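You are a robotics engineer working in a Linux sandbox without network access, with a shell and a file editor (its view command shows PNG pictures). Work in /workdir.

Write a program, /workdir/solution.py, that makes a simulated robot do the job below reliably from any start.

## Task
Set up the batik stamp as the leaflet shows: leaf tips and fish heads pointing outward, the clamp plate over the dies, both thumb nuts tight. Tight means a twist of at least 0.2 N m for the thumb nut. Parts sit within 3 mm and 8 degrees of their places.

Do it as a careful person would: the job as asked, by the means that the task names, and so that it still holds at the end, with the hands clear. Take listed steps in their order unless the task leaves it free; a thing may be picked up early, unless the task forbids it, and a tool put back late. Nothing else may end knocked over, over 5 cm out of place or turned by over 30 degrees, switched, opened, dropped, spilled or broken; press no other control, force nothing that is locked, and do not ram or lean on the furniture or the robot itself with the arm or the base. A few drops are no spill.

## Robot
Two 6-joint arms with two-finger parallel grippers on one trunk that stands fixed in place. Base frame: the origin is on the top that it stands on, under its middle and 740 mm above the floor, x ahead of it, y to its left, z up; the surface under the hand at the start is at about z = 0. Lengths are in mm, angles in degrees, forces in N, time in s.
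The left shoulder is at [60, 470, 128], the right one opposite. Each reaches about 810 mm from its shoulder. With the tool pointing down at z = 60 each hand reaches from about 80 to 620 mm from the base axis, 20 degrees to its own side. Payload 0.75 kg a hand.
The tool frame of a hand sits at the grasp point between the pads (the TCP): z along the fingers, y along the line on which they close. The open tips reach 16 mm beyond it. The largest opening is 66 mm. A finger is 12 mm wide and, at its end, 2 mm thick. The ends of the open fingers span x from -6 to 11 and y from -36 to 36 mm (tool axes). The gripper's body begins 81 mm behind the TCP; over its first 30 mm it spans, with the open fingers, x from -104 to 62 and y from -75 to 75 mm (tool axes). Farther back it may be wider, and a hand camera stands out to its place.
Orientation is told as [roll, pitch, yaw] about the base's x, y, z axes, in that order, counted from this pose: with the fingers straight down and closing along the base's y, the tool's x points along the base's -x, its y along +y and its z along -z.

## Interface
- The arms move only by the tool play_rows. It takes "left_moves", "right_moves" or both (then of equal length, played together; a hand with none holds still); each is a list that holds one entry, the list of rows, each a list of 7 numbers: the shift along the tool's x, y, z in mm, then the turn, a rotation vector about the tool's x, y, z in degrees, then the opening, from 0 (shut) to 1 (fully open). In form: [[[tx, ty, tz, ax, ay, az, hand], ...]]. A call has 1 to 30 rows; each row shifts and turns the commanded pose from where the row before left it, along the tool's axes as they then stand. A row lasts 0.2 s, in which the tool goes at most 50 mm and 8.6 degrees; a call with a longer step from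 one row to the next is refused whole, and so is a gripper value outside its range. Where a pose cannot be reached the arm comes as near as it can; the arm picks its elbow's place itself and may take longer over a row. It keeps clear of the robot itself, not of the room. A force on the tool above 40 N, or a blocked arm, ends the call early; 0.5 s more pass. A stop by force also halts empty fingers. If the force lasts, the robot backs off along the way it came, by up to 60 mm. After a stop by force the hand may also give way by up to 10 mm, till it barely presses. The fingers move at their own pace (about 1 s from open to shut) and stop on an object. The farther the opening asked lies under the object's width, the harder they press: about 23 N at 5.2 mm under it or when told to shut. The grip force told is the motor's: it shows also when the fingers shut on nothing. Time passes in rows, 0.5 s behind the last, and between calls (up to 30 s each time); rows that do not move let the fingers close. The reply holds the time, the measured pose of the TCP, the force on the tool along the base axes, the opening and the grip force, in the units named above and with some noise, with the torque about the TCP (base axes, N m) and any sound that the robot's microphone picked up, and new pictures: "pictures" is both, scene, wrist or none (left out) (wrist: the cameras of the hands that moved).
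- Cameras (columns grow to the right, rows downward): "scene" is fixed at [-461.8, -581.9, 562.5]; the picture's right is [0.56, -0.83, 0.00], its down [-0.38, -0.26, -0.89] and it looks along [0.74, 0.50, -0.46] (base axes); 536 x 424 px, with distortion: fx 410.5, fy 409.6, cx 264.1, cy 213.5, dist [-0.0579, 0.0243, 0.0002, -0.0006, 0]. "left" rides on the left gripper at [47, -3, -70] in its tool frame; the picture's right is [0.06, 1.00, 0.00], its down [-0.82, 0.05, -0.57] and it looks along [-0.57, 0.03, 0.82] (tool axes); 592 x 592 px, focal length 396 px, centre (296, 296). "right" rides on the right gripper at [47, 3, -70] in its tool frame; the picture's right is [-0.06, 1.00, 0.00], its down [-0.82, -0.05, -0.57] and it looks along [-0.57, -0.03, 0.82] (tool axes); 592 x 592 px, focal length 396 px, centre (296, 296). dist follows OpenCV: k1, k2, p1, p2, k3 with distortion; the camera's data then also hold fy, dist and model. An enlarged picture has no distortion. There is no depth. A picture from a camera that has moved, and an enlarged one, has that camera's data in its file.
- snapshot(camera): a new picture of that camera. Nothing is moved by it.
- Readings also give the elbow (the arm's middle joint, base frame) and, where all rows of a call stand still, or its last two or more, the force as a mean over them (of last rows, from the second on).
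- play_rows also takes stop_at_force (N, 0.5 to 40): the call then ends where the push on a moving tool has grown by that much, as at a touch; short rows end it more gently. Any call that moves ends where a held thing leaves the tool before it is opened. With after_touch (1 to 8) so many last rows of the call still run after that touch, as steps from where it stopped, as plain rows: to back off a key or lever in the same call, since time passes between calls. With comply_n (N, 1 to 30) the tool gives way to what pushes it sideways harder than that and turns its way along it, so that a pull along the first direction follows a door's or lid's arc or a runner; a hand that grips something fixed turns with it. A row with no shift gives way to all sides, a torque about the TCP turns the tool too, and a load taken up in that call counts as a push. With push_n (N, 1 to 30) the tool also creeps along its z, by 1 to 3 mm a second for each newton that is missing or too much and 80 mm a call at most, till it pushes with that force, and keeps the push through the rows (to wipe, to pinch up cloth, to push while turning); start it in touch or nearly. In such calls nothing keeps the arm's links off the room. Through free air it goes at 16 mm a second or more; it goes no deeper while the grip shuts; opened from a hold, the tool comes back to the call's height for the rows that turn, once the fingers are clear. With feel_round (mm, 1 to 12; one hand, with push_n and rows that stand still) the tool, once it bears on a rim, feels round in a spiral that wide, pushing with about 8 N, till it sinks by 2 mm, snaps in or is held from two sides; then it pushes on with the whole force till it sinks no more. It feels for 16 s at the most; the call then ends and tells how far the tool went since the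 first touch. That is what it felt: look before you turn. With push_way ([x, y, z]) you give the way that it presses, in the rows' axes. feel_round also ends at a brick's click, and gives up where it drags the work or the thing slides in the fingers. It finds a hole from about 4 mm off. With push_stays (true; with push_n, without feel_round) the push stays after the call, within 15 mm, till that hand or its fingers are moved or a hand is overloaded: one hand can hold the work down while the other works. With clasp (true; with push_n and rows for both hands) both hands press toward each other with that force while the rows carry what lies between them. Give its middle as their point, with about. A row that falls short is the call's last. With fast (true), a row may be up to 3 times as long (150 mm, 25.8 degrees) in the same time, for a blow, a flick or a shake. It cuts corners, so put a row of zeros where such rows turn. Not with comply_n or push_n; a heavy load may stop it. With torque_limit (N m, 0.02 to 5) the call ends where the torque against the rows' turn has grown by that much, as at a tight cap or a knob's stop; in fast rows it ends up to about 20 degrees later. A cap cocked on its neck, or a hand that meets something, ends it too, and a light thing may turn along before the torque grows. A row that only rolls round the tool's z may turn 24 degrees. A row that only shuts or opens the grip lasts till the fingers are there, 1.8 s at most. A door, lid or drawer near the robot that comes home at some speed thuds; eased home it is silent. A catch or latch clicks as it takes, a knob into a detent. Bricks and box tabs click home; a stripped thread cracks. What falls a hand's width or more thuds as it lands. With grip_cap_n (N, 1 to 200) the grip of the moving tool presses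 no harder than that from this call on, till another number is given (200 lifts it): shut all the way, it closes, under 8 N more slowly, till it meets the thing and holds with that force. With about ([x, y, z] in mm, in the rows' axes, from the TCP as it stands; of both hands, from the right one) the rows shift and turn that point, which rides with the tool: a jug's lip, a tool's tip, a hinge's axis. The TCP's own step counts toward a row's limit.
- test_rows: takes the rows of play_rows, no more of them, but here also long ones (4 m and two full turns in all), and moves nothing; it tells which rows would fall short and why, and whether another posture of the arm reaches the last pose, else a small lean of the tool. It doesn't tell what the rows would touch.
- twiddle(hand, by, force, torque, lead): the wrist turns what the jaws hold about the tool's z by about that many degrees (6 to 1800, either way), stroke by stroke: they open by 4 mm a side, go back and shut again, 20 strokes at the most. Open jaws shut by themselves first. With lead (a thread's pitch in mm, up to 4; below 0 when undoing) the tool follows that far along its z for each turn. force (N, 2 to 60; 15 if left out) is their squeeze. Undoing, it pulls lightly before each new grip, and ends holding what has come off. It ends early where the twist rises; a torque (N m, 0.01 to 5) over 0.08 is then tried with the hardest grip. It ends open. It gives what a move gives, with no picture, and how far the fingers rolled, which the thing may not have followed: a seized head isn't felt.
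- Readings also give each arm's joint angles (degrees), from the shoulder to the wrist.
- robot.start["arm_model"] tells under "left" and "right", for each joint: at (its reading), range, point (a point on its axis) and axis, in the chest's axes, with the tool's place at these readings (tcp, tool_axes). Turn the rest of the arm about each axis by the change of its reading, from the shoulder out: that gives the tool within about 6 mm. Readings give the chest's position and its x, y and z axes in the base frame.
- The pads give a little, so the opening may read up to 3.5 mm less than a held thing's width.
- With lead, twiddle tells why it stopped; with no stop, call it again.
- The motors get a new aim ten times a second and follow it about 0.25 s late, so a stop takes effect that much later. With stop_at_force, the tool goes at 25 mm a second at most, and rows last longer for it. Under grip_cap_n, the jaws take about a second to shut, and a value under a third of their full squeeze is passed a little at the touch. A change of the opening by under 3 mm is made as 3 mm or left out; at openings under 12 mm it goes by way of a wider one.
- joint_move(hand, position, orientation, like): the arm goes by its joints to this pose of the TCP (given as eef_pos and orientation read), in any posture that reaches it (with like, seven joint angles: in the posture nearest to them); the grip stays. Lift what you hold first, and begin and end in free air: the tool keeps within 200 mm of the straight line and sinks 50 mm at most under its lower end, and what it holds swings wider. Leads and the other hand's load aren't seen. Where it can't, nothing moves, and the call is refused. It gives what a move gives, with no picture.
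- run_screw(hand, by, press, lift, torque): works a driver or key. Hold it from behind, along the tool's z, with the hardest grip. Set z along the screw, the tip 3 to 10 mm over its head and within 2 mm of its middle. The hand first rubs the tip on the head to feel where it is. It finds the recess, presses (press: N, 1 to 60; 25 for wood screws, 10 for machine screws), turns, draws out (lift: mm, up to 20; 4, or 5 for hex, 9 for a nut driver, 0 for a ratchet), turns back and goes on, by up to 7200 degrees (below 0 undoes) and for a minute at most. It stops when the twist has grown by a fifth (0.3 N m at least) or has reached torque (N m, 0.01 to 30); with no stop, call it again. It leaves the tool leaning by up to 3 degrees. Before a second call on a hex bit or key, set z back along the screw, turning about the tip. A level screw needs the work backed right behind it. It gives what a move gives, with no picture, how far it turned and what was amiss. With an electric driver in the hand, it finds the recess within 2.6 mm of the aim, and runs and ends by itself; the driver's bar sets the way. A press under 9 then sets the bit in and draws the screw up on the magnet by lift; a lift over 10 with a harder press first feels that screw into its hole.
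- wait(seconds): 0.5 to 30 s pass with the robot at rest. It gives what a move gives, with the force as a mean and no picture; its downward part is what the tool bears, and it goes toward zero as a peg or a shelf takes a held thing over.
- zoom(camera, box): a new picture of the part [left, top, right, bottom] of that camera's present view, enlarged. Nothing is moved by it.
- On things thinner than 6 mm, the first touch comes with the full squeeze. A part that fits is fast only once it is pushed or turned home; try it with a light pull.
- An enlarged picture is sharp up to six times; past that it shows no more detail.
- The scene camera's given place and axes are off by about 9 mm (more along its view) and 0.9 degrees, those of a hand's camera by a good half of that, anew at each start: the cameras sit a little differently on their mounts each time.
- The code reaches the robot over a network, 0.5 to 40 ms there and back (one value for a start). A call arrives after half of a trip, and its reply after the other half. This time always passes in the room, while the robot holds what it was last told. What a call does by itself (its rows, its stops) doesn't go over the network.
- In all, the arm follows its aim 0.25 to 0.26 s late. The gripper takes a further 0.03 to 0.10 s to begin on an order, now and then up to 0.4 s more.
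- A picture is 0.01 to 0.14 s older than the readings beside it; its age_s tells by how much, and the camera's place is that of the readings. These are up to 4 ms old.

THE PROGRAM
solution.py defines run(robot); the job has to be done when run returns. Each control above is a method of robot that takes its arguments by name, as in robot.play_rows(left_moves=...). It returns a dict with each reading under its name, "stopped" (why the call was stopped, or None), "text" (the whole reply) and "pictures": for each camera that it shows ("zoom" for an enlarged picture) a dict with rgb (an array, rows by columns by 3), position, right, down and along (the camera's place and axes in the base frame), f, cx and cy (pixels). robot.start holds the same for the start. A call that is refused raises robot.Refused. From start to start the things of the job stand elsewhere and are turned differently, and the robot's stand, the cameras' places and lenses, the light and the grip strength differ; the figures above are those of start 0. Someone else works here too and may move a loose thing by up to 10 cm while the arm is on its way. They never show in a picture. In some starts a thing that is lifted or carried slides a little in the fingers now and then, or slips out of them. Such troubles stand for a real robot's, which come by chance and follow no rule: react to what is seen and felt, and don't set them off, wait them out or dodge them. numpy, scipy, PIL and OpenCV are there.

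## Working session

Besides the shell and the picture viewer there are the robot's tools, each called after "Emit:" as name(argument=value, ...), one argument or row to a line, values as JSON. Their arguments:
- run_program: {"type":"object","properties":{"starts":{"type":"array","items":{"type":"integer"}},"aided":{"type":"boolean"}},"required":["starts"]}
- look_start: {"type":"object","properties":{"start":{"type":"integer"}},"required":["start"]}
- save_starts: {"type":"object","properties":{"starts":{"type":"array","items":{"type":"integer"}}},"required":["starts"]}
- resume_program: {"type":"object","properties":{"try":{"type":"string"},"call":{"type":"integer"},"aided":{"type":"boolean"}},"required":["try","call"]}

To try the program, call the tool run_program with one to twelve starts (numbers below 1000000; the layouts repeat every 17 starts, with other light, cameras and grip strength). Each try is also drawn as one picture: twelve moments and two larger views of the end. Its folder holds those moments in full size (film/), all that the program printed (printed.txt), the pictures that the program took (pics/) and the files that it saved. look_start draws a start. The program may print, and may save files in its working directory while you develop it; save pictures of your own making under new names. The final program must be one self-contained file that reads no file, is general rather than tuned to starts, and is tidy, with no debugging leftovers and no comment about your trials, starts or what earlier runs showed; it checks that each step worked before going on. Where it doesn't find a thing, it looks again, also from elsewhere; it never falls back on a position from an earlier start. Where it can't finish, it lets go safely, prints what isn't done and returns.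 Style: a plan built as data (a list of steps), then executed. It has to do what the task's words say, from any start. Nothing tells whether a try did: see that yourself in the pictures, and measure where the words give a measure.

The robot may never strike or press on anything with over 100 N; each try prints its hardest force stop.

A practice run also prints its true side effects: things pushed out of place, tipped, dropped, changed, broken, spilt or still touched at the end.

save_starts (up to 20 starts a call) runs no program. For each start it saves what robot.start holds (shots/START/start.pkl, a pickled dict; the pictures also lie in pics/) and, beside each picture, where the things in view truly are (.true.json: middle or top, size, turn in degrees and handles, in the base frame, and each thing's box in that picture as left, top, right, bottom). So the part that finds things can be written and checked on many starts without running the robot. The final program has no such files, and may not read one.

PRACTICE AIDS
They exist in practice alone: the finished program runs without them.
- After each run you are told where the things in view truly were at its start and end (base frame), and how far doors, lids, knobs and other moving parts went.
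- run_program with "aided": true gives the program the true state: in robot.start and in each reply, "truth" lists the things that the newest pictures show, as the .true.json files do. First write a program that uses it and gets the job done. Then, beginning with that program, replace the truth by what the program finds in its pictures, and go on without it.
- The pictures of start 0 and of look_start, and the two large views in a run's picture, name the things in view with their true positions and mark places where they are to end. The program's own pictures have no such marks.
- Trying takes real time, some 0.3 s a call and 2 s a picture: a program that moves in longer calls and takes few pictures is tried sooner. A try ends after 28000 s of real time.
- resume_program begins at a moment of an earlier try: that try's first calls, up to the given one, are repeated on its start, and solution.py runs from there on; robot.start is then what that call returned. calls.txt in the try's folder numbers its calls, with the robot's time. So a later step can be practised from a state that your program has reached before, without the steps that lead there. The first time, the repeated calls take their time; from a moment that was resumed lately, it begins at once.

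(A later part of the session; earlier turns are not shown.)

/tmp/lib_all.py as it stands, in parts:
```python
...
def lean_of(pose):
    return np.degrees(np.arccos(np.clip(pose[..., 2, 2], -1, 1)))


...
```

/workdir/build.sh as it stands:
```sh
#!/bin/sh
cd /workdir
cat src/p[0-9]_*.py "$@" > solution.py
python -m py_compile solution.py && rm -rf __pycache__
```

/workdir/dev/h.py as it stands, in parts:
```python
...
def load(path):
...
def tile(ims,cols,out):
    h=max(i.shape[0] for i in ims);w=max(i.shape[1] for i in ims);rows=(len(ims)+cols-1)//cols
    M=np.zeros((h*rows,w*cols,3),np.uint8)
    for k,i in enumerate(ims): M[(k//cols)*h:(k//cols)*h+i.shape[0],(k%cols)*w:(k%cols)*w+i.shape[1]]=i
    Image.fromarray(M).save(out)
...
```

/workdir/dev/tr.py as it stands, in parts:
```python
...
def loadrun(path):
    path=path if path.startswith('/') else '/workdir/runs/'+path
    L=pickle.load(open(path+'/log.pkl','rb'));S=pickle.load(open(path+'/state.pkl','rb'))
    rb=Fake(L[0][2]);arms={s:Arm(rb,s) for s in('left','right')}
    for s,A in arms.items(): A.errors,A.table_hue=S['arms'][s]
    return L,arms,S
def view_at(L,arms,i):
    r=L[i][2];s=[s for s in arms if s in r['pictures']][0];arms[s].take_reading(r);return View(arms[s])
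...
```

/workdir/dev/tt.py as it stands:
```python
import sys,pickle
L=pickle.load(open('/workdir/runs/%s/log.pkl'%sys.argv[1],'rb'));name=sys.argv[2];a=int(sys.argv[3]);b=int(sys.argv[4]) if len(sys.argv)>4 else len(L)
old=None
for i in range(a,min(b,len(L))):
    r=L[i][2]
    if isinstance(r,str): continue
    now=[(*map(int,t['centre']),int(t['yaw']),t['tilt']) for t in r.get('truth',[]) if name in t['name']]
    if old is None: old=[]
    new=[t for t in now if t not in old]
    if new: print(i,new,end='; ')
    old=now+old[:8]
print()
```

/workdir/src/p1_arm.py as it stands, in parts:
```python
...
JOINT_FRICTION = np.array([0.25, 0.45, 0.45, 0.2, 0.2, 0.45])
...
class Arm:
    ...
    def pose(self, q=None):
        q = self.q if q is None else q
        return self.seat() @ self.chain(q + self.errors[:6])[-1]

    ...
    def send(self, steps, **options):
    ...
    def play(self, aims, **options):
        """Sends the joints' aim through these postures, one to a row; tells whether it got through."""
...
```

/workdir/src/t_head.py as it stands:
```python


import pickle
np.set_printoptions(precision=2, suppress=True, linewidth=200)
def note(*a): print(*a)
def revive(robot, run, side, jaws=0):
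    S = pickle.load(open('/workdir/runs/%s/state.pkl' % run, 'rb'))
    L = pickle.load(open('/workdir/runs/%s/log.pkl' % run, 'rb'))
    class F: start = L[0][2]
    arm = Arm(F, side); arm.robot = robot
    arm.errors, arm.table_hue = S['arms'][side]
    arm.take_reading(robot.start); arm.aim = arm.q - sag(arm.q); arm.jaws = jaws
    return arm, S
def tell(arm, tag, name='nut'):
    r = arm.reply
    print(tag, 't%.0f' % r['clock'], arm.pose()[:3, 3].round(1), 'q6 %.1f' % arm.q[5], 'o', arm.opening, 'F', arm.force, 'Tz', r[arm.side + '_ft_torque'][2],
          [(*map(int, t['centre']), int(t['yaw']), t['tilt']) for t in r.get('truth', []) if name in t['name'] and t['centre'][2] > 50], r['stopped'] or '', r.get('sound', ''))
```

View /workdir/runs/027_start27/film.png

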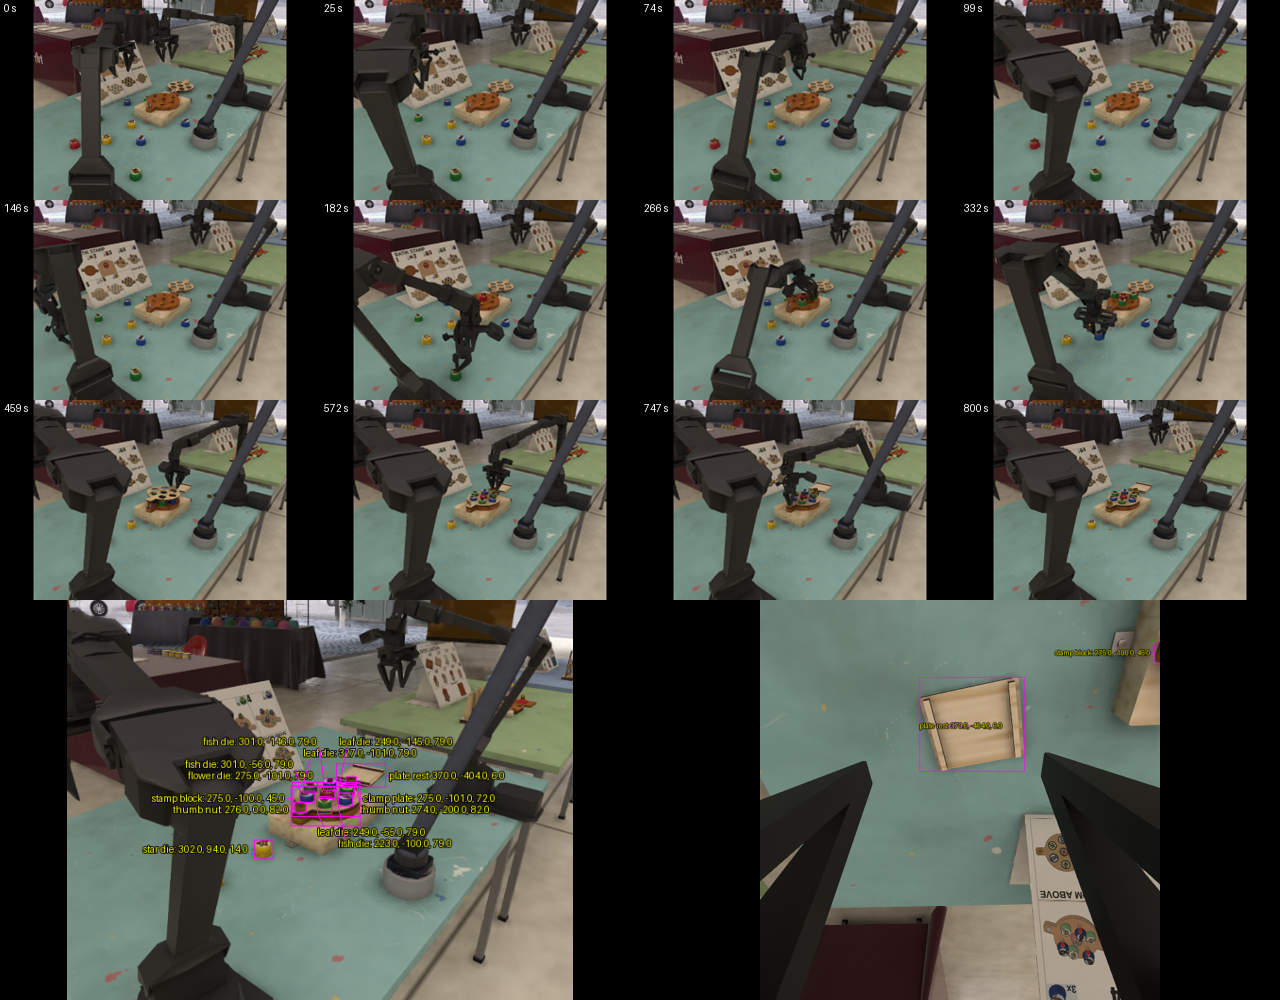

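```bash
cd /workdir/dev && python - <<'E'
import pickle,numpy as np
for run,a,b in (('027_start22',310,320),('027_start35',433,443),('027_start27',310,318)):
    L=pickle.load(open('/workdir/runs/%s/log.pkl'%run,'rb'))
    for i in range(a,b):
        n,k,r=L[i];s='left' if 'left_moves' in k else 'right'
        print(i,len(k[s+'_moves'][0]),np.round(np.sum(k[s+'_moves'][0],0)[5],1),r[s+'_joint angles'][6],r[s+'_ft_torque'],r[s+'_opening'],r[s+'_gripper_force'],[(t['centre'],t['yaw']) for t in r.get('truth',[]) if 'nut' in t['name'] and t['centre'][2]>50],r.get('sound',''),r['stopped'] or '')
    print()
E
python tr.py 027_start34 118 128; python tt.py 027_start34 leaf 118
```

```text
310 1 0.0 149.4 [-0.18, -0.09, -0.05] 24.2 32.8 [([175.0, 100.0, 83.0], -27.0)]  
311 26 300.0 -109.7 [-0.25, 0.04, -0.28] 24.2 32.7 [([175.0, 100.0, 82.0], 72.0)]  stopped in row 24 (left hand): the torque grew by the amount asked; the commanded pose is now the measured one
312 1 2.0 -110.0 [-0.19, 0.06, 0.29] 24.2 33.5 [([175.0, 100.0, 82.0], 72.0)]  
313 1 2.0 -111.8 [-0.03, 0.06, 0.28] 24.2 32.8 [([175.0, 100.0, 82.0], 70.0)]  
314 1 2.0 -113.8 [-0.25, -0.04, 0.38] 24.2 33.1 [([176.0, 100.0, 82.0], 69.0)]  
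315 1 2.0 -115.9 [-0.3, 0.0, 0.41] 24.2 33.4 [([176.0, 100.0, 82.0], 67.0)]  
316 1 2.0 -118.0 [0.06, 0.11, 0.46] 24.2 32.6 [([176.0, 100.0, 82.0], 66.0)]  
317 1 -0.0 -118.6 [-0.08, 0.02, 0.12] 33.1 0.0 [([176.0, 100.0, 82.0], 65.0)]  
318 6 -0.8 -117.9 [-0.1, 0.01, -0.07] 33.1 0.0 [([176.0, 100.0, 82.0], 65.0)]  
319 1 -0.0 -117.9 [0.07, -0.02, 0.04] 65.9 0.0 [([176.0, 100.0, 82.0], 65.0)]  

433 1 -0.0 -149.7 [-0.19, 0.06, -0.01] 24.1 33.5 [([224.0, 50.0, 83.0], 113.0), ([226.0, -150.0, 82.0], 62.0)]  
434 26 300.0 134.1 [0.03, 0.12, -0.34] 24.1 33.2 [([224.0, 50.0, 82.0], -172.0), ([226.0, -150.0, 82.0], 62.0)]  stopped in row 26 (right hand): the torque grew by the amount asked; the commanded pose is now the measured one
435 1 2.0 134.4 [-0.08, 0.22, 0.34] 24.1 33.3 [([224.0, 50.0, 82.0], -172.0), ([226.0, -150.0, 82.0], 62.0)]  
436 1 2.0 136.2 [-0.2, 0.23, 0.41] 24.1 33.1 [([225.0, 50.0, 82.0], -172.0), ([225.0, -150.0, 82.0], 62.0)]  
437 1 2.0 138.1 [-0.2, 0.02, 0.42] 24.5 32.6 [([225.0, 49.0, 82.0], -173.0), ([225.0, -151.0, 82.0], 62.0)]  
438 1 2.0 140.4 [-0.2, 0.28, 0.46] 24.5 32.5 [([225.0, 49.0, 82.0], -175.0), ([225.0, -151.0, 82.0], 62.0)]  
439 1 2.0 142.2 [-0.21, 0.08, 0.49] 24.5 32.7 [([225.0, 49.0, 82.0], -176.0), ([225.0, -151.0, 82.0], 62.0)]  
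440 1 -0.0 142.9 [0.01, 0.05, 0.1] 33.2 0.1 [([225.0, 49.0, 82.0], -176.0), ([225.0, -151.0, 82.0], 62.0)]  
441 6 -1.8 142.5 [0.04, -0.1, -0.14] 33.2 0.0 [([225.0, 49.0, 82.0], -176.0), ([225.0, -151.0, 82.0], 62.0)]  
442 1 -0.0 142.2 [-0.13, -0.04, -0.11] 66.1 0.1 [([225.0, 49.0, 82.0], -176.0), ([225.0, -151.0, 82.0], 62.0)]  

310 1 0.0 -149.9 [0.21, 0.03, -0.05] 24.1 32.9 [([274.0, -201.0, 83.0], 128.0)]  
311 26 300.0 125.9 [-0.14, -0.1, -0.31] 24.3 32.7 [([275.0, -201.0, 82.0], -148.0)]  stopped in row 25 (right hand): the torque grew by the amount asked; the commanded pose is now the measured one
312 1 2.0 125.7 [-0.03, -0.17, 0.33] 24.1 33.3 [([275.0, -201.0, 82.0], -148.0)]  
313 1 2.0 128.2 [0.02, -0.12, 0.24] 24.1 33.0 [([274.0, -200.0, 82.0], -149.0)]  
314 1 2.0 129.9 [-0.04, -0.09, 0.49] 24.3 32.9 [([274.0, -200.0, 82.0], -149.0)]  
315 1 -0.0 130.3 [-0.03, -0.09, 0.13] 33.3 0.1 [([274.0, -200.0, 82.0], -149.0)]  
316 6 -1.0 129.9 [0.14, -0.04, -0.12] 33.3 0.1 [([274.0, -200.0, 82.0], -149.0)]  
317 1 -0.0 129.8 [0.11, -0.03, -0.1] 66.0 0.0 [([274.0, -200.0, 82.0], -149.0)]  

118 play_ l 1 t234 [ 254.1 -135.3  131.6] [ -66.8   56.7   31.4  -19.4   68.1 -132. ] o 32.7 F [-3.1  8.2 -1.6] P  
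119 play_ l 4 t236 [ 254.1 -134.8  100.4] [ -66.8   56.8   37.1  -20.3   62.6 -130. ] o 32.7 F [  8.1 -17.6   0.6]   
120 play_ l 11 t239 [ 250.8 -135.1  101.6] [ -67.    56.1   38.5  -20.8   61.6 -129.7] o 32.7 F [ 0.2  0.9 -2.7]   
121 play_ l 1 t239 [ 250.8 -135.2  101.8] [ -67.    56.    38.5  -20.8   61.5 -129.7] o 32.7 F [ 0.3  0.9 -1. ] P  
122 play_ l 7 t241 [ 250.9 -136.1   97.8] [ -67.    56.4   38.5  -20.9   61.2 -129.8] o 32.7 F [ 2.  -3.3  3.1]   
123 play_ l 2 t242 [ 250.8 -135.2   95.1] [ -67.    56.6   38.6  -20.9   61.3 -129.7] o 32.7 F [-0.3  2.7  5.1]   
124 play_ l 1 t255 [ 248.8 -142.7   91.1] [ -67.1   59.1   34.8  -21.8   63.  -129.6] o 32.7 F [  5.6 -12.7   4.3]  stopped in row 1 (left hand): it sank and bears again, or is held from two sides; the commanded pose is now the measured one 
125 play_ l 3 t256 [ 248.8 -142.6   91.1] [ -67.1   58.8   35.4  -21.9   62.4 -129.5] o 32.7 F [ 4.7 -8.6  8.5]   
126 play_ l 2 t257 [ 248.8 -142.6   91. ] [ -67.1   58.9   35.4  -22.    62.5 -129.4] o 32.7 F [-6.  15.1  4. ]   
127 play_ l 1 t258 [ 248.8 -142.6   91. ] [ -67.1   58.8   35.5  -21.9   62.4 -129.5] o 32.7 F [-4.8 14.2  2.8] P  
118 [(249, -55, 80, 30, 0), (252, -146, 125, 150, 1), (445, -81, 14, 37, 0), (631, -57, 133, -99, 0)]; 119 [(252, -145, 94, 150, 1)]; 120 [(249, -146, 95, 150, 1)]; 121 [(249, -146, 96, 150, 1)]; 122 [(249, -147, 92, 150, 1)]; 123 [(249, -146, 89, 150, 1)]; 124 [(248, -56, 80, 30, 0), (247, -152, 87, 154, 25)]; 125 [(247, -152, 87, 155, 25)]; 
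```

```bash
cd /workdir/dev && python - <<'E'
from tr import *
L,arms,S=loadrun('027_start34')
ims=[np.uint8(view_at(L,arms,i).rgb) for i in range(115,128) if L[i][2].get('pictures')]
tile(ims,2,'/tmp/a.png')
print(L[124][2]['text'][-700:])
E
```

```text
bow: [162.1, 228.0, 285.1]
right_eef_pos: [282.8, -426.8, 292.8]
right_orientation: [-4.0, -2.7, 0.4]
right_ft_force: [-0.5, 0.2, 0.4]
right_mean force: [0.16, 0.13, -0.01]
right_ft_torque: [0.05, 0.01, 0.0]
right_opening: 66.0
right_gripper_force: 0.1
right_joint angles: [15.0, -24.8, 0.0, 102.0, -4.7, 101.2, 13.7]
right_elbow: [-9.1, -489.0, 424.9]
left joints allow a turn about the tool's z of: [300.0, -40.0]
the left tool went since the first touch: [-2.1, -6.5, -3.8]
chest position: [-0.0, 0.0, 127.8]
chest axes: [[1.0, 0.0, 0.0], [0.0, 1.0, 0.0], [0.0, 0.0, 1.0]]
stopped in row 1 (left hand): it sank and bears again, or is held from two sides; the commanded pose is now the measured one
```

View /tmp/a.png

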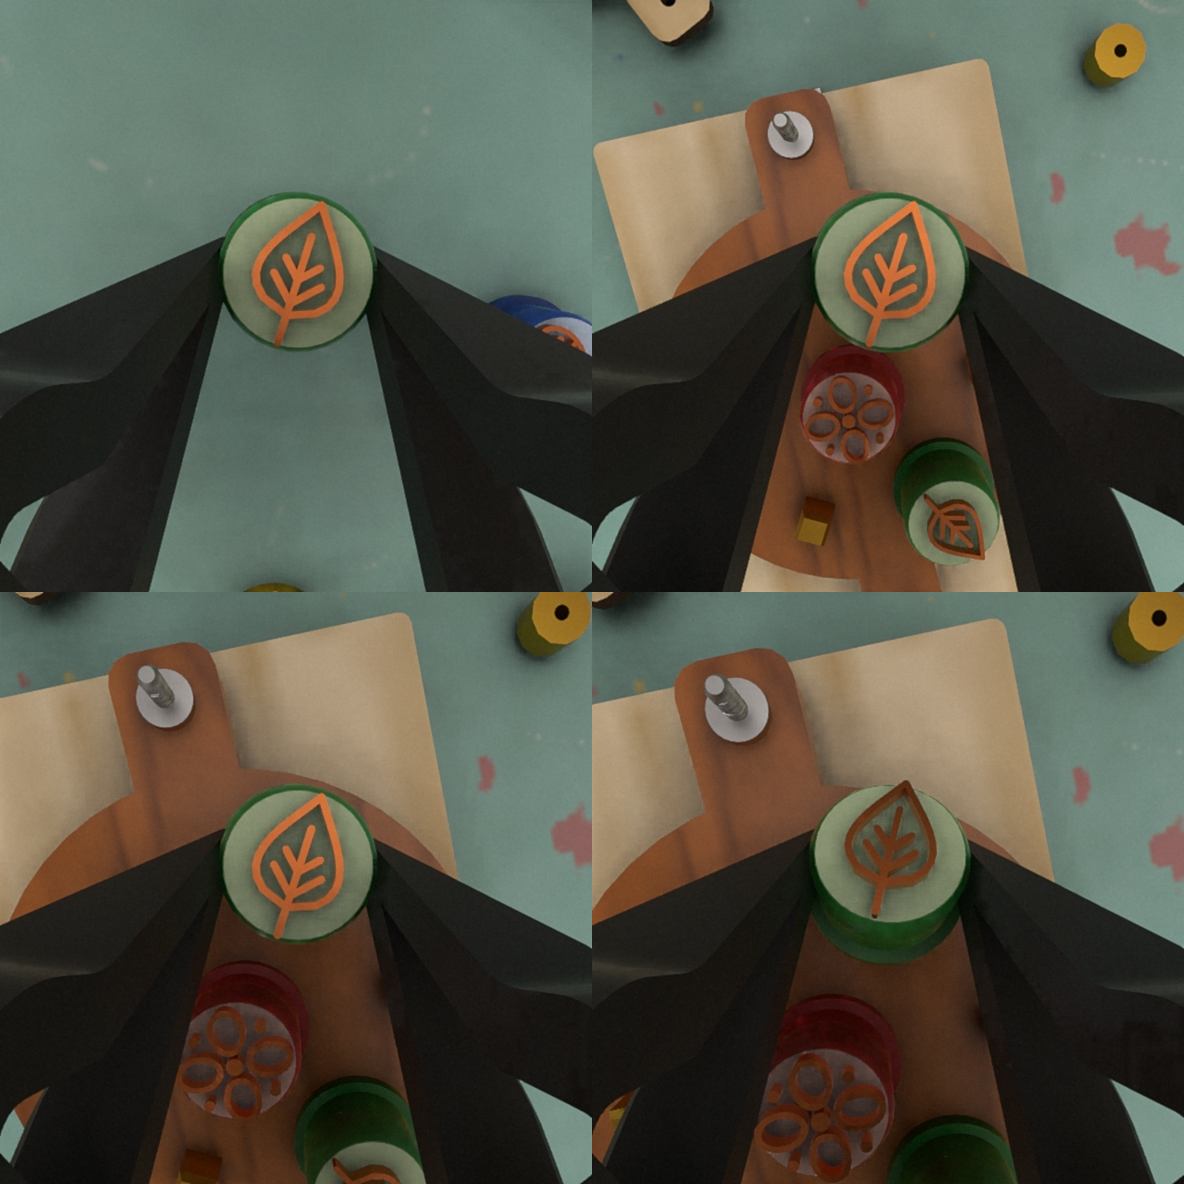

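```bash
cd /workdir && for r in runs/027_*; do echo == $r; grep -A3 caught $r/notes.txt | grep "caught\|sunk\|hold" | cut -c1-110 | awk '{printf "%s | ", $0} /sunk/{print ""}' | sed 's/  */ /g'; done; cd dev; python tr.py 027_start35 380 411 | cut -c1-110
```

```text
== runs/027_start22
98 caught [ 1.82 -2.45 10.76 -0.42 -0.06 0.03] [-2. 4.5 14.4] | 100 hold leaf 32.80 [-0.13 0.29 0.64 0.32 -0.35 -0.32] [ 2.99 0.79 23.55] | 100 sunk [ 0.14 0.62 0.09 -0.2 -0.36 -0.1 ] [ 0.6 -2.1 1. ] | 
194 caught [-0.98 -0.54 9.09 0.07 -0.37 0.13] [-3. 9.6 12.8] | 196 hold fish 32.80 [ 0.42 0.33 0.37 0.36 0.37 -0.02] [ 4.88 -0.37 22.01] | 196 sunk [-0.22 -0.04 0.47 1.03 -0.37 0.17] [ 2.1 -3.5 1.8] | 
== runs/027_start23
208 caught [-0.05 0.27 8.93 0.29 0.19 0.21] [-1.9 4.8 4.3] | 214 hold fish 32.80 [-0.25 0.03 1.08 0.75 0.31 0.36] [ 5.3 -0.5 19.92] | 214 sunk [-0.55 0.64 1.69 -0.66 0.82 -1.08] [-2.3 4.7 -3.7] | 
== runs/027_start27
122 caught [ 0.23 0.03 8.46 -0.32 -0.64 0.2 ] [-3.1 12. 4.7] | 129 hold leaf 32.70 [-1.42 -0.23 2.46 -0.2 2.11 3.3 ] [-4.98 -0.43 19.62] | 129 sunk [ 0.28 0.76 4.32 0.3 -0.34 0.59] [ 7.1 -16.1 -1.2] | 
== runs/027_start28
== runs/027_start30
== runs/027_start34
123 caught [ 0.26 0.11 8.98 -0.11 -0.18 0.18] [-0.3 2.7 5.1] | == runs/027_start35
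123 caught [ 0.69 -1.29 10.78 -0.35 -0.5 0.02] [-4.7 10.1 7.6] | 128 hold leaf 32.50 [-0.28 0.07 0.89 0.6 0.41 -0.55] [-0.75 -0.83 21.28] | 128 sunk [-0.78 0.78 1.66 0.3 0.11 -0.71] [-2.3 5.9 -5.2] | 
352 caught [-0.03 -0.33 3.06 0.01 0.21 -0.08] [ -5.3 -12.8 -1.6] | 360 hold nut 24.10 [-0.02 0.1 2.62 -2.03 0.76 0.56] [ 0.39 -0.96 18.3 ] | 360 sunk [-0.62 -0.63 5.38 0.13 -0.07 1.01] [ 2.2 6.1 -3.4] | 
368 caught [-0.07 0.44 3.64 0.33 0.22 0.51] [ 3.6 8.2 10.7] | 370 hold nut 24.10 [-0.05 -0.02 0.22 -1.11 0.03 -0.64] [ 0.34 -1.2 18.06] | 370 sunk [ 0.11 0.57 0.14 -0.49 0.04 -0.15] [-1.4 -4.5 -2.1] | 
== runs/027_start36
184 caught [-0.49 2.03 10.45 -0.05 0.31 -0.2 ] [-4.3 -8.2 13.1] | 186 hold fish 32.80 [-0.42 -0.04 1.13 0.11 0.73 0.52] [ 3.51 0.87 23.32] | 186 sunk [-0.58 -0.38 0.56 -0.89 0.38 -0.03] [1.8 2.8 1.4] | 
255 caught [-0.01 1.33 4.35 0.17 0.17 -0.14] [-4.9 -7.2 8.9] | 257 hold nut 24.10 [ 0.43 0.28 0.05 -0.32 0.28 -0.14] [ 1.36 0.38 19.35] | 257 sunk [-0.7 -0.57 0.19 0.05 0.22 0.92] [-2. -3.9 -4.6] | 
380 play_ r 1 t760 [232.   50.8  98.9] [  70.3   50.5   44.5    3.5   84.1 -149.8] o 41.3 F [ 6.  15.2  1.3]  
381 play_ r 1 t761 [231.9  49.9  98.8] [  70.3   50.5   44.6    3.5   84.3 -149.8] o 24.1 F [ 3.1  6.2 -0.2]  
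382 play_ r 26 t770 [230.6  49.3  99.6] [ 70.4  50.3  44.8   3.5  84.4 149.5] o 24.1 F [1.9 3.5 0.2]   
383 play_ r 1 t771 [230.5  50.   99.8] [ 70.4  50.3  44.8   3.6  84.2 149.9] o 41.3 F [ 4.3 12.5 -0.5]   
384 play_ r 2 t772 [230.5  49.4  98.3] [ 70.4  50.3  45.    3.5  84.1 150.1] o 41.3 F [-0.3  0.3 -1.5]   
385 play_ r 1 t773 [230.6  49.7  98.4] [ 70.4  50.3  45.    3.5  84.1 150.1] o 41.3 F [ 0.5  1.7 -0.1]   
386 play_ r 1 t773 [230.6  49.3  98.4] [ 70.4  50.3  45.    3.5  84.1 150.1] o 41.3 F [1.  2.1 1. ]   
387 play_ r 14 t777 [230.7  50.1  99.6] [  70.4   50.3   44.8    3.6   84.2 -149.4] o 41.3 F [2.3 6.7 3.1]   
388 play_ r 2 t778 [231.2  50.3  99.2] [  70.4   50.3   44.8    3.5   84.  -149.7] o 41.3 F [-1.1 -2.   2.6]  
389 play_ r 1 t778 [230.6  48.7  94.7] [  70.4   50.7   45.     3.5   84.3 -149.7] o 41.3 F [-1.9 -5.2  1.5]  
390 play_ r 1 t779 [231.   49.4  94.5] [  70.3   50.7   45.     3.7   84.  -149.7] o 24.1 F [0.6 2.2 3.4]   
391 play_ r 26 t787 [230.9  49.5  93.7] [ 70.4  50.9  44.7   3.4  84.3 149.3] o 24.1 F [-1.1 -4.8  1. ]   
392 play_ r 1 t788 [230.   48.4  92.9] [ 70.4  51.   44.6   3.6  84.7 150. ] o 41.3 F [ -4.6 -13.3  -2.6]   
393 play_ r 3 t790 [230.3  48.8  93. ] [ 70.4  51.   44.8   3.6  84.5 150. ] o 41.3 F [-0.9  0.4 -2.5]   
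394 play_ r 2 t790 [230.1  48.4  93.2] [ 70.4  51.   44.7   3.6  84.6 150. ] o 41.3 F [ 0.1  2.5 -2.8]   
395 play_ r 2 t791 [230.6  49.8  97.7] [ 70.4  50.5  44.7   3.6  84.3 150. ] o 41.3 F [ 3.7 10.5 -0.9]   
396 play_ r 14 t795 [230.9  48.5 100.4] [  70.4   50.2   44.8    3.5   84.6 -149. ] o 41.3 F [-2.1 -3.6 -3.7] 
397 play_ r 3 t796 [231.5  50.1 100.8] [  70.3   50.2   44.7    3.5   84.2 -149.8] o 41.3 F [-0.4  2.2  1. ]  
398 play_ r 1 t797 [231.6  50.2  98.6] [  70.3   50.2   45.1    3.5   83.7 -149.8] o 41.3 F [3.3 9.5 2.6]   
399 play_ r 1 t798 [230.6  48.4 100. ] [  70.3   50.2   44.8    3.6   84.6 -149.8] o 24.1 F [ -5.  -13.1  -0.7
400 play_ r 26 t804 [231.4  48.7  99.2] [ 70.3  50.2  45.    3.6  84.3 149.3] o 24.1 F [-0.5  0.   1.4]   
401 play_ r 1 t805 [231.4  48.7  99.2] [ 70.3  50.2  45.    3.6  84.2 149.6] o 41.3 F [0.4 0.2 0. ]   
402 play_ r 2 t806 [231.1  48.8  98.2] [ 70.3  50.3  45.    3.6  84.3 149.8] o 41.3 F [-3.6 -8.9 -1.5]   
403 play_ r 1 t807 [231.1  49.   98.2] [ 70.3  50.3  44.9   3.6  84.3 149.8] o 41.3 F [-2.7 -4.9  2. ]   
404 play_ r 1 t808 [231.4  49.5  97.5] [ 70.3  50.4  44.9   3.7  84.1 149.7] o 41.3 F [-1.7 -4.1  2.1]   
405 play_ r 14 t811 [231.6  48.6  93.4] [  70.3   50.7   45.2    3.6   84.  -149.3] o 41.3 F [1.1 2.8 1.2]   
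406 play_ r 3 t812 [231.2  47.4  93.6] [  70.3   50.6   45.2    3.5   84.3 -149.7] o 41.3 F [-2.1 -6.4 -3.1]  
407 play_ r 2 t813 [231.3  47.7  94.4] [  70.3   50.7   45.     3.5   84.5 -149.7] o 41.3 F [-1.4 -5.1 -3.9]  
408 play_ r 2 t814 [231.   48.4  94.9] [  70.3   50.7   44.9    3.6   84.4 -149.7] o 41.3 F [ 1.2  2.2 -4.6]  
409 play_ r 1 t815 [231.3  47.9  96.7] [  70.3   50.5   45.     3.6   84.5 -149.8] o 41.3 F [ 0.5  0.3 -4.8]  
410 play_ r 1 t816 [230.9  48.1  97.5] [  70.3   50.4   44.9    3.6   84.5 -149.8] o 24.1 F [2.1 4.7 0.4]   
```

```bash
cd /workdir && cat > src/t_exp.py <<'E'
import glob
MODE = 'A'
def find(robot):
    for run, call in (('027_start34',123),('027_start27',122),('027_start23',208),('027_start35',123),('027_start35',352),('027_start22',98)):
        L = pickle.load(open('/workdir/runs/%s/log.pkl' % run, 'rb'))
        if abs(L[call][2]['clock'] - robot.start['clock']) < 0.3:
            return run, 'left' if 'left_moves' in L[call][1] else 'right'
def run(robot):
    run, side = find(robot)
    arm, S = revive(robot, run, side)
    def tell(tag):
        r = arm.reply
        print(tag, 't%.0f' % r['clock'], arm.pose()[:3, 3].round(1), 'lean %.0f' % (180 - lean_of(arm.pose())), 'F', arm.force,
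          [(*map(int, t['centre']), int(t['yaw']), t['tilt']) for t in r.get('truth', []) if t['centre'][2] > 50 and norm(np.array(t['centre'][:2]) - arm.pose()[:2, 3]) < 25], (r['stopped'] or '')[30:70])
    arm.play([arm.aim], pictures='wrist'); tell('begin')
    if MODE == 'A':
        for k in range(3):
            wiggle = np.outer(np.r_[np.linspace(2.6, 1, 10) * np.tile([1, -1], 5), 0], JOINT_FRICTION * [1, 0, 1, 1, 1, 1])
            arm.play(arm.aim + wiggle); tell('wiggle')
    else:
        arm.send([[0] * 6], push_n=6, feel_round=4, push_way=[float(v) for v in -arm.pose()[2, :3]]); tell('feel')
E
./build.sh src/t_head.py src/t_exp.py
```

```text
(no output)
```

Emit:
resume_program(
  try="027_start34",
  call=123,
  aided=true,
)

```text
start 34: the program ran to its end; ended at 252 s after 4 calls; force stops 0; side effects: batik stamp leaf is still touched; picture: runs/028_start34/film.png
truly, at the start (base frame, mm): flower die middle [445.0, 299.0, 14.0], turned -154.0 degrees; leaf die middle [387.0, 192.0, 14.0], turned 120.0 degrees; fish die middle [440.0, 60.0, 14.0], turned -34.0 degrees; leaf die middle [452.0, 154.0, 14.0], turned -83.0 degrees; fish die middle [349.0, 317.0, 14.0], turned 16.0 degrees; leaf die middle [445.0, -81.0, 14.0], turned 37.0 degrees; fish die middle [236.0, 221.0, 14.0], turned 2.0 degrees; clamp plate middle [364.0, -380.0, 15.0], turned -66.0 degrees; thumb nut middle [113.0, -223.0, 7.0], turned 29.0 degrees; thumb nut middle [84.0, -327.0, 7.0], turned 64.0 degrees; stamp block middle [275.0, -100.0, 45.0], turned -90.0 degrees; star die middle [302.0, 94.0, 14.0], turned -50.0 degrees; star die middle [300.0, 236.0, 14.0], turned -80.0 degrees; leaflet middle [631.0, -57.0, 133.0], turned -99.0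 degrees; plate rest middle [364.0, -380.0, 6.0], turned -66.0 degrees
truly, at the end (base frame, mm): flower die middle [275.0, -100.0, 80.0], turned -180.0 degrees; leaf die middle [249.0, -55.0, 80.0], turned 30.0 degrees; fish die middle [440.0, 60.0, 14.0], turned -34.0 degrees; leaf die middle [248.0, -145.0, 81.0], turned 150.0 degrees; fish die middle [349.0, 317.0, 14.0], turned 16.0 degrees; leaf die middle [445.0, -81.0, 14.0], turned 37.0 degrees; fish die middle [236.0, 221.0, 14.0], turned 2.0 degrees; clamp plate middle [364.0, -380.0, 15.0], turned -66.0 degrees; thumb nut middle [113.0, -223.0, 7.0], turned 29.0 degrees; stamp block middle [275.0, -100.0, 45.0], turned -90.0 degrees; star die middle [302.0, 94.0, 14.0], turned -50.0 degrees; plate rest middle [364.0, -380.0, 6.0], turned -66.0 degrees; leaflet middle [631.0, -57.0, 133.0], turned -99.0 degrees; star die middle [300.0, 236.0, 14.0], turned -80.0 degrees
begin t243 [ 250.6 -135.2   95.2] lean 30 F [-0.2  3.3  5.4] [(249, -146, 89, 150, 1)] 
wiggle t246 [ 250.2 -134.8   89.9] lean 30 F [-4.5 11.3 -0.6] [(248, -145, 84, 150, 1)] 
wiggle t249 [ 250.3 -135.4   89.4] lean 30 F [ 0.5 -1.3  1.4] [(249, -146, 83, 150, 1)] 
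wiggle t252 [ 250.2 -134.8   87.3] lean 30 F [-3.2  5.1 -1.5] [(248, -145, 81, 150, 1)]
```

Emit:
resume_program(
  try="027_start27",
  call=122,
  aided=true,
)

```text
start 27: the program ran to its end; ended at 258 s after 4 calls; force stops 0; side effects: batik stamp leaf is still touched; picture: runs/029_start27/film.png
truly, at the start (base frame, mm): flower die middle [374.0, 331.0, 14.0], turned -47.0 degrees; leaf die middle [85.0, 300.0, 14.0], turned 102.0 degrees; fish die middle [191.0, 157.0, 14.0], turned 18.0 degrees; leaf die middle [408.0, -136.0, 14.0], turned -103.0 degrees; fish die middle [468.0, -46.0, 14.0], turned 131.0 degrees; leaf die middle [459.0, 150.0, 14.0], turned -94.0 degrees; fish die middle [125.0, -64.0, 14.0], turned -9.0 degrees; clamp plate middle [370.0, -404.0, 15.0], turned -81.0 degrees; thumb nut middle [171.0, -394.0, 7.0], turned -120.0 degrees; thumb nut middle [233.0, -278.0, 7.0], turned 113.0 degrees; stamp block middle [275.0, -100.0, 45.0], turned -90.0 degrees; star die middle [302.0, 94.0, 14.0], turned -50.0 degrees; star die middle [300.0, 236.0, 14.0], turned -80.0 degrees; plate rest middle [370.0, -404.0, 6.0], turned -81.0 degrees; leaflet middle [636.0, -118.0, 133.0], turned -94.0 degrees
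truly, at the end (base frame, mm): flower die middle [274.0, -100.0, 80.0], turned 0.0 degrees; leaf die middle [249.0, -55.0, 80.0], turned 30.0 degrees; fish die middle [191.0, 157.0, 14.0], turned 18.0 degrees; leaf die middle [408.0, -136.0, 14.0], turned -103.0 degrees; fish die middle [468.0, -46.0, 14.0], turned 131.0 degrees; leaf die middle [249.0, -145.0, 80.0], turned 150.0 degrees; fish die middle [125.0, -64.0, 14.0], turned -9.0 degrees; clamp plate middle [370.0, -404.0, 15.0], turned -81.0 degrees; thumb nut middle [171.0, -394.0, 7.0], turned -120.0 degrees; thumb nut middle [233.0, -278.0, 7.0], turned 113.0 degrees; stamp block middle [275.0, -100.0, 45.0], turned -90.0 degrees; star die middle [302.0, 94.0, 14.0], turned -50.0 degrees; plate rest middle [370.0, -404.0, 6.0], turned -81.0 degrees; leaflet middle [636.0, -118.0, 133.0], turned -94.0 degrees
begin t250 [ 250.1 -137.6   96.5] lean 30 F [-3.2 10.7  4.2] [(249, -145, 89, 150, 0)] 
wiggle t252 [ 250.1 -137.6   87.5] lean 30 F [ 3.9 -9.4  5.8] [(249, -145, 80, 150, 0)] 
wiggle t255 [ 250.1 -137.6   87.5] lean 30 F [-2.   6.   0.1] [(249, -145, 80, 150, 0)] 
wiggle t258 [ 249.8 -137.5   87.6] lean 30 F [ 1.5 -3.5  2.3] [(249, -145, 80, 150, 0)]
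```

Emit:
resume_program(
  try="027_start35",
  call=123,
  aided=true,
)

```text
start 35: the program ran to its end; ended at 263 s after 4 calls; force stops 0; side effects: batik stamp leaf is still touched; picture: runs/030_start35/film.png
truly, at the start (base frame, mm): flower die middle [374.0, -6.0, 14.0], turned 123.0 degrees; leaf die middle [344.0, 116.0, 14.0], turned -19.0 degrees; fish die middle [398.0, -109.0, 14.0], turned -71.0 degrees; leaf die middle [296.0, 216.0, 14.0], turned 64.0 degrees; fish die middle [116.0, 189.0, 14.0], turned 2.0 degrees; leaf die middle [402.0, 236.0, 14.0], turned -113.0 degrees; fish die middle [113.0, 277.0, 14.0], turned 130.0 degrees; clamp plate middle [326.0, -313.0, 15.0], turned -77.0 degrees; thumb nut middle [41.0, -191.0, 7.0], turned -148.0 degrees; thumb nut middle [61.0, -330.0, 7.0], turned 73.0 degrees; stamp block middle [225.0, -50.0, 45.0], turned -90.0 degrees; star die middle [250.0, 286.0, 14.0], turned -80.0 degrees; star die middle [252.0, 144.0, 14.0], turned -50.0 degrees; leaflet middle [583.0, -83.0, 133.0], turned -98.0 degrees; plate rest middle [326.0, -313.0, 6.0], turned -77.0 degrees
truly, at the end (base frame, mm): flower die middle [225.0, -50.0, 80.0], turned -180.0 degrees; leaf die middle [344.0, 116.0, 14.0], turned -19.0 degrees; fish die middle [398.0, -109.0, 14.0], turned -71.0 degrees; leaf die middle [278.0, -52.0, 90.0], turned -90.0 degrees; fish die middle [116.0, 189.0, 14.0], turned 2.0 degrees; leaf die middle [198.0, -5.0, 80.0], turned 30.0 degrees; fish die middle [113.0, 277.0, 14.0], turned 130.0 degrees; clamp plate middle [326.0, -313.0, 15.0], turned -77.0 degrees; thumb nut middle [41.0, -191.0, 7.0], turned -148.0 degrees; thumb nut middle [61.0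, -330.0, 7.0], turned 73.0 degrees; stamp block middle [225.0, -50.0, 45.0], turned -90.0 degrees; star die middle [252.0, 144.0, 14.0], turned -50.0 degrees; plate rest middle [326.0, -313.0, 6.0], turned -77.0 degrees; leaflet middle [583.0, -83.0, 133.0], turned -98.0 degrees; star die middle [250.0, 286.0, 14.0], turned -80.0 degrees
begin t254 [280.6 -53.   98.5] lean 11 F [-3.6  9.8  8.5] [(277, -51, 91, -90, 0)] 
wiggle t257 [280.8 -53.3  98.3] lean 11 F [ 0.3 -4.1 14.4] [(278, -52, 90, -90, 1)] 
wiggle t260 [281.2 -53.6  98.3] lean 11 F [-4.   9.3  9.1] [(278, -52, 90, -90, 1)] 
wiggle t263 [281.3 -53.8  98.1] lean 11 F [ 1.2 -5.8 14.4] [(278, -52, 90, -90, 1)]
```

Emit:
resume_program(
  try="027_start35",
  call=352,
  aided=true,
)

```text
start 35: the program ran to its end; ended at 713 s after 4 calls; force stops 0; side effects: batik stamp nut is still touched; picture: runs/031_start35/film.png
truly, at the start (base frame, mm): flower die middle [374.0, -6.0, 14.0], turned 123.0 degrees; leaf die middle [344.0, 116.0, 14.0], turned -19.0 degrees; fish die middle [398.0, -109.0, 14.0], turned -71.0 degrees; leaf die middle [296.0, 216.0, 14.0], turned 64.0 degrees; fish die middle [116.0, 189.0, 14.0], turned 2.0 degrees; leaf die middle [402.0, 236.0, 14.0], turned -113.0 degrees; fish die middle [113.0, 277.0, 14.0], turned 130.0 degrees; clamp plate middle [326.0, -313.0, 15.0], turned -77.0 degrees; thumb nut middle [41.0, -191.0, 7.0], turned -148.0 degrees; thumb nut middle [61.0, -330.0, 7.0], turned 73.0 degrees; stamp block middle [225.0, -50.0, 45.0], turned -90.0 degrees; star die middle [250.0, 286.0, 14.0], turned -80.0 degrees; star die middle [252.0, 144.0, 14.0], turned -50.0 degrees; leaflet middle [583.0, -83.0, 133.0], turned -98.0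 degrees; plate rest middle [326.0, -313.0, 6.0], turned -77.0 degrees
truly, at the end (base frame, mm): flower die middle [225.0, -50.0, 80.0], turned 180.0 degrees; leaf die middle [199.0, -94.0, 79.0], turned 150.0 degrees; fish die middle [251.0, -95.0, 80.0], turned -151.0 degrees; leaf die middle [277.0, -50.0, 80.0], turned -91.0 degrees; fish die middle [251.0, -5.0, 80.0], turned -30.0 degrees; leaf die middle [199.0, -4.0, 80.0], turned 30.0 degrees; fish die middle [173.0, -49.0, 80.0], turned 90.0 degrees; clamp plate middle [225.0, -50.0, 73.0], turned -90.0 degrees; thumb nut middle [226.0, 50.0, 88.0], turned -150.0 degrees; stamp block middle [225.0, -50.0, 45.0], turned -90.0 degrees; star die middle [252.0, 144.0, 14.0], turned -50.0 degrees; star die middle [250.0, 286.0, 14.0], turned -80.0 degrees; leaflet middle [583.0, -83.0, 133.0], turned -98.0 degrees; plate rest middle [326.0, -313.0, 6.0], turned -77.0 degrees
begin t705 [231.5  48.6 102.9] lean 0 F [-2.7 -9.2 -2.4] [(225, 49, 89, -150, 1)] 
wiggle t707 [230.8  48.9 101.7] lean 0 F [ -4.9 -14.9  -4.9] [(225, 49, 88, -150, 0)] 
wiggle t710 [230.8  49.  101.8] lean 0 F [ -5.8 -16.5  -4.7] [(225, 50, 88, -150, 0)] 
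wiggle t713 [231.7  49.8 101.9] lean 0 F [-1.8 -6.1 -2.5] [(226, 50, 88, -150, 0)]
```

Emit:
resume_program(
  try="027_start22",
  call=98,
  aided=true,
)

```text
start 22: the program ran to its end; ended at 211 s after 4 calls; force stops 0; side effects: batik stamp leaf is still touched; picture: runs/032_start22/film.png
truly, at the start (base frame, mm): flower die middle [344.0, 89.0, 14.0], turned -100.0 degrees; leaf die middle [206.0, 399.0, 14.0], turned -86.0 degrees; fish die middle [328.0, 313.0, 14.0], turned 83.0 degrees; leaf die middle [55.0, 158.0, 14.0], turned -98.0 degrees; fish die middle [104.0, 240.0, 14.0], turned -79.0 degrees; leaf die middle [440.0, 335.0, 14.0], turned -99.0 degrees; fish die middle [346.0, 168.0, 14.0], turned 103.0 degrees; clamp plate middle [284.0, -276.0, 15.0], turned -89.0 degrees; thumb nut middle [36.0, -92.0, 7.0], turned 93.0 degrees; thumb nut middle [320.0, -22.0, 7.0], turned 89.0 degrees; star die middle [200.0, 336.0, 14.0], turned -80.0 degrees; plate rest middle [284.0, -276.0, 6.0], turned -89.0 degrees; star die middle [202.0, 194.0, 14.0], turned -50.0 degrees
truly, at the end (base frame, mm): flower die middle [175.0, 0.0, 80.0], turned -90.0 degrees; leaf die middle [229.0, -3.0, 90.0], turned -91.0 degrees; fish die middle [328.0, 313.0, 14.0], turned 83.0 degrees; leaf die middle [55.0, 158.0, 14.0], turned -98.0 degrees; fish die middle [104.0, 240.0, 14.0], turned -79.0 degrees; leaf die middle [440.0, 335.0, 14.0], turned -99.0 degrees; clamp plate middle [284.0, -276.0, 15.0], turned -89.0 degrees; thumb nut middle [36.0, -92.0, 7.0], turned 93.0 degrees; thumb nut middle [320.0, -22.0, 7.0], turned 89.0 degrees; stamp block middle [175.0, 0.0, 45.0], turned -90.0 degrees; star die middle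 [202.0, 194.0, 14.0], turned -50.0 degrees; leaflet middle [511.0, 14.0, 133.0], turned -93.0 degrees; plate rest middle [284.0, -276.0, 6.0], turned -89.0 degrees; star die middle [200.0, 336.0, 14.0], turned -80.0 degrees
begin t203 [231.8  -2.3 100.8] lean 1 F [-1.2  5.3 13.8] [(228, -2, 91, -90, 0)] 
wiggle t206 [232.2  -3.2 100.4] lean 1 F [-0.4  4.  14.2] [(229, -3, 90, -90, 2)] 
wiggle t208 [232.3  -3.6 100.4] lean 1 F [ 0.5  1.6 13.6] [(229, -3, 90, -91, 2)] 
wiggle t211 [232.4  -3.7 100.3] lean 1 F [ 1.8 -4.2 15.7] [(229, -3, 90, -91, 2)]
```

```bash
cd /workdir; grep -B3 caught runs/027_start22/notes.txt runs/027_start35/notes.txt runs/027_start36/notes.txt -h | grep "hover\|caught" | cut -c1-100; cat runs/027_*/notes.txt | grep hover | awk '{print $3}' | sort -n | awk '{a[NR]=$1} END{print NR, a[int(NR*.5)], a[int(NR*.9)], a[NR]}'; cd dev; python tr.py 027_start22 92 99 | cut -c1-120;  python tr.py 027_start36 178 185 | cut -c1-120
```

```text
95 hover 1.02
98 caught [ 1.82 -2.45 10.76 -0.42 -0.06  0.03] [-2.   4.5 14.4]
191 hover 0.66
194 caught [-0.98 -0.54  9.09  0.07 -0.37  0.13] [-3.   9.6 12.8]
120 hover 0.87
123 caught [ 0.69 -1.29 10.78 -0.35 -0.5   0.02] [-4.7 10.1  7.6]
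349 hover 0.23
352 caught [-0.03 -0.33  3.06  0.01  0.21 -0.08] [ -5.3 -12.8  -1.6]
364 hover 0.40
368 caught [-0.07  0.44  3.64  0.33  0.22  0.51] [ 3.6  8.2 10.7]
181 hover 0.76
184 caught [-0.49  2.03 10.45 -0.05  0.31 -0.2 ] [-4.3 -8.2 13.1]
252 hover 0.40
255 caught [-0.01  1.33  4.35  0.17  0.17 -0.14] [-4.9 -7.2  8.9]
82 0.63 0.99 1.80
92 play_ l 1 t190 [230.5  -0.5 134.4] [-69.3  40.4  54.4  -2.5  84.7 -40.6] o 32.8 F [-3.3 12.  -3.3] P  
93 play_ l 4 t192 [231.   -2.1 112.5] [-69.3  40.6  58.4  -2.6  79.5 -40.6] o 32.8 F [ 1.5 -4.6  1.4]   
94 play_ l 11 t194 [231.9  -0.3 107.9] [-69.1  40.6  59.3  -2.7  78.8 -40.2] o 32.8 F [-2.4  6.9 -2.1]   
95 play_ l 11 t197 [231.5  -1.5 109.7] [-69.2  40.6  58.9  -2.7  79.  -40.3] o 32.8 F [0.6 1.4 1.3]   
96 play_ l 1 t198 [231.5  -1.5 109.7] [-69.2  40.6  58.9  -2.7  79.  -40.3] o 32.8 F [-0.5  0.8  0.6] P  
97 play_ l 8 t200 [231.7  -2.2 101.1] [-69.2  41.6  58.9  -2.7  78.7 -40.3] o 32.8 F [-1.2  4.7 11.5]   
98 play_ l 2 t201 [231.8  -2.4 101. ] [-69.2  41.7  58.6  -2.7  78.9 -40.3] o 32.8 F [-2.   4.5 14.4]   
178 play_ r 4 t340 [300.3 -45.6 114.1] [ 57.5  35.2  67.5   8.7  71.2 -68.4] o 32.8 F [3.5 5.3 2.1]   
179 play_ r 11 t343 [301.3 -48.1 109. ] [ 57.2  35.2  68.6   8.9  70.2 -68.8] o 32.8 F [-0.3  0.1 -1.8]   
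180 play_ r 11 t346 [302.2 -46.2 110.5] [ 57.3  35.3  68.1   8.9  70.2 -68.4] o 32.8 F [ 0.4 -0.4  0.2]   
181 play_ r 11 t349 [301.3 -45.9 109.7] [ 57.3  35.5  68.    9.   70.5 -68.6] o 32.8 F [-1.3 -1.9  0.4]   
182 play_ r 1 t349 [301.3 -45.9 109.7] [ 57.3  35.5  68.    9.   70.5 -68.6] o 32.8 F [-0.7 -1.7 -0.3] P  
183 play_ r 8 t352 [302.1 -45.8 101.6] [ 57.2  36.4  68.    9.2  70.2 -68.8] o 32.8 F [-2.7 -6.9 10. ]   
184 play_ r 2 t352 [302.3 -45.5 101.1] [ 57.1  36.6  67.8   9.3  70.4 -68.8] o 32.8 F [-4.3 -8.2 13.1]   
```

```bash
cd /workdir/dev && cat > ev.py <<'E'
import sys,pickle,glob,numpy as np,re
for path in sorted(sum([glob.glob('/workdir/runs/%s*'%a) for a in sys.argv[1:]],[])):
    try: L=pickle.load(open(path+'/log.pkl','rb'))
    except Exception: continue
    out=[]
    N=open(path+'/notes.txt').read().split('\n');prev=''
    for l in N:
        m=re.match(r'(\d+) hold (\w+) \S+ \[([^\]]*)\]',l)
        if m:
            v=np.array(m.group(3).split(),float)
            if np.abs(v).max()>2 and 'STEP' not in prev: out.append('%s %s %s'%(m.group(1),m.group(2),v.round(1)))
        if 'SOUND' in l or 'SHORT' in l or 'TROUBLE' in l: out.append(l[:110])
        prev=l
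    known={}
    for i,(n,k,r) in enumerate(L):
        if isinstance(r,str): continue
        for t in r.get('truth',[]):
            c=np.array(t['centre'])
            if c[2]<16:
                K=known.setdefault(t['name'],[])
                if not any(np.linalg.norm(c-o)<6 for o in K):
                    if i>60: out.append('%d new %s %s'%(i,t['name'],c))
                    K.append(c)
    n={k:len(v) for k,v in known.items()}
    exp={'flower die':1,'leaf die':3,'fish die':3,'star die':2,'thumb nut':2,'clamp plate':1,'plate rest':1}
    print(path[14:],{k:v for k,v in n.items() if v!=exp.get(k)},out)
E
python ev.py 026 027 02[0-5] 01[6-9]
```

```text
016_start21 {} ['243 nut [-0.5  0.   0.3  0.   0.8  2.9]']
018_start22 {} []
022_start22 {} []
026_start23 {} ['179 fish [ 0.2 -0.6 -1.  -0.1 -0.2  8. ]']
026_start27 {'thumb nut': 3} ['123 leaf [-1.5 -0.5  1.9  0.2  1.1  2.2]', '240 plate [-0.7 -1.5  4.9  1.6  0.1  0.1]', '244 new thumb nut [ 226. -345.    7.]']
026_start28 {'leaf die': 4} ['118 leaf [-0.3 -1.3  0.2 -0.1 -0.1 -3.8]', '192 fish [-0.  -0.4 -2.9 -0.2 -0.4  8.5]', '132 new leaf die [415. 214.  14.]']
026_start30 {'flower die': 3} ['77 flower [ 0.   0.3 -0.1 -0.1  0.1 -6.8]', '99 leaf [ 0.7  0.5  0.3  0.1  0.1 -2.8]', '161 fish [-1.  -0.1 -2.2  0.   0.2 -0.9]', '183 fish [ 1.5  1.  -0.1  0.1 -0.3  5.3]', '63 new flower die [336. 282.  14.]', '64 new flower die [339. 295.  14.]']
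027_start22 {} ['245 plate [-0.2 -0.1  4.1  2.6  1.1  0.4]']
027_start23 {'thumb nut': 5} ['116 leaf [-0.6  0.3 -0.1  0.  -0.3 -2.6]', '180 fish [ 0.6  0.4 -3.  -0.2 -0.4  8.4]', '238 plate [ 0.2  0.6  2.7  1.1 -0.3 -0.1]', '308 new thumb nut [ 406. -170.    7.]', '309 new thumb nut [ 406. -185.    7.]', '326 new thumb nut [140. -38.   8.]']
027_start27 {'thumb nut': 3} ['129 leaf [-1.4 -0.2  2.5 -0.2  2.1  3.3]', '237 plate [ 0.2 -0.2  4.9  2.3 -0.6 -0.3]', '254 new thumb nut [ 259. -340.    8.]']
027_start28 {'leaf die': 4, 'thumb nut': 3} ['144 leaf [ 2.6 -0.5 -2.5 -0.1 -0.6  8.4]', '209 fish [ 0.1  0.6 -0.1 -0.2 -0.5 -4.5]', '241 plate [ 0.1  0.1  4.9 -2.2 -0.   0.2]', '254 nut [-0.3 -0.5 -0.4  0.2  0.2  2. ]', '257 nut [ 0.2 -0.3 -0.1 -0.1  0.4 -2.5]', '260 nut [-0.6  0.4  0.1  0.1 -0.2  2.3]', '262 nut [ 0.4 -0.3  0.4 -0.1  0.2 -2.3]', '264 nut [-0.4 -0.4 -0.4  0.  -0.1  2.2]', '353 nut [ 0.3 -0.2 -2.8  0.1  0.2  0.1]', '109 new leaf die [100. 322.  14.]', '265 new thumb nut [ 178. -257.   10.]']
027_start30 {'thumb nut': 3} ['162 fish [ 1.2 -0.6 -0.2  0.  -0.2 -5.3]', '183 fish [ 0.2 -0.4 -0.2 -0.2 -0.4  8. ]', '208 fish [ 0.3 -0.2  0.4  0.3  0.2 -7.6]', '231 plate [-0.6 -0.9 -6.3 -4.4  0.2  0.4]', '240 plate [ 0.2 -0.2  3.7  1.6 -0.5  0. ]', '315 new thumb nut [318.   0.   7.]']
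027_start34 {} ['73 flower [ 0.2 -0.2 -0.   0.  -0.2  2.4]', '97 leaf [-0.7 -0.8 -4.1 -0.3  0.  -2.2]']
027_start35 {'flower die': 2, 'thumb nut': 3} ['250 plate [ 0.1  0.   3.8  1.8 -0.4 -0.1]', '263 nut [-0.6  0.4  0.1 -0.2 -0.4  3.1]', '360 nut [-0.   0.1  2.6 -2.   0.8  0.6]', '63 new flower die [361.  54.  14.]', '267 new thumb nut [ 153. -239.    8.]']
027_start36 {} ['234 plate [-0.6 -0.1  3.9  2.  -0.3  0.2]']
```

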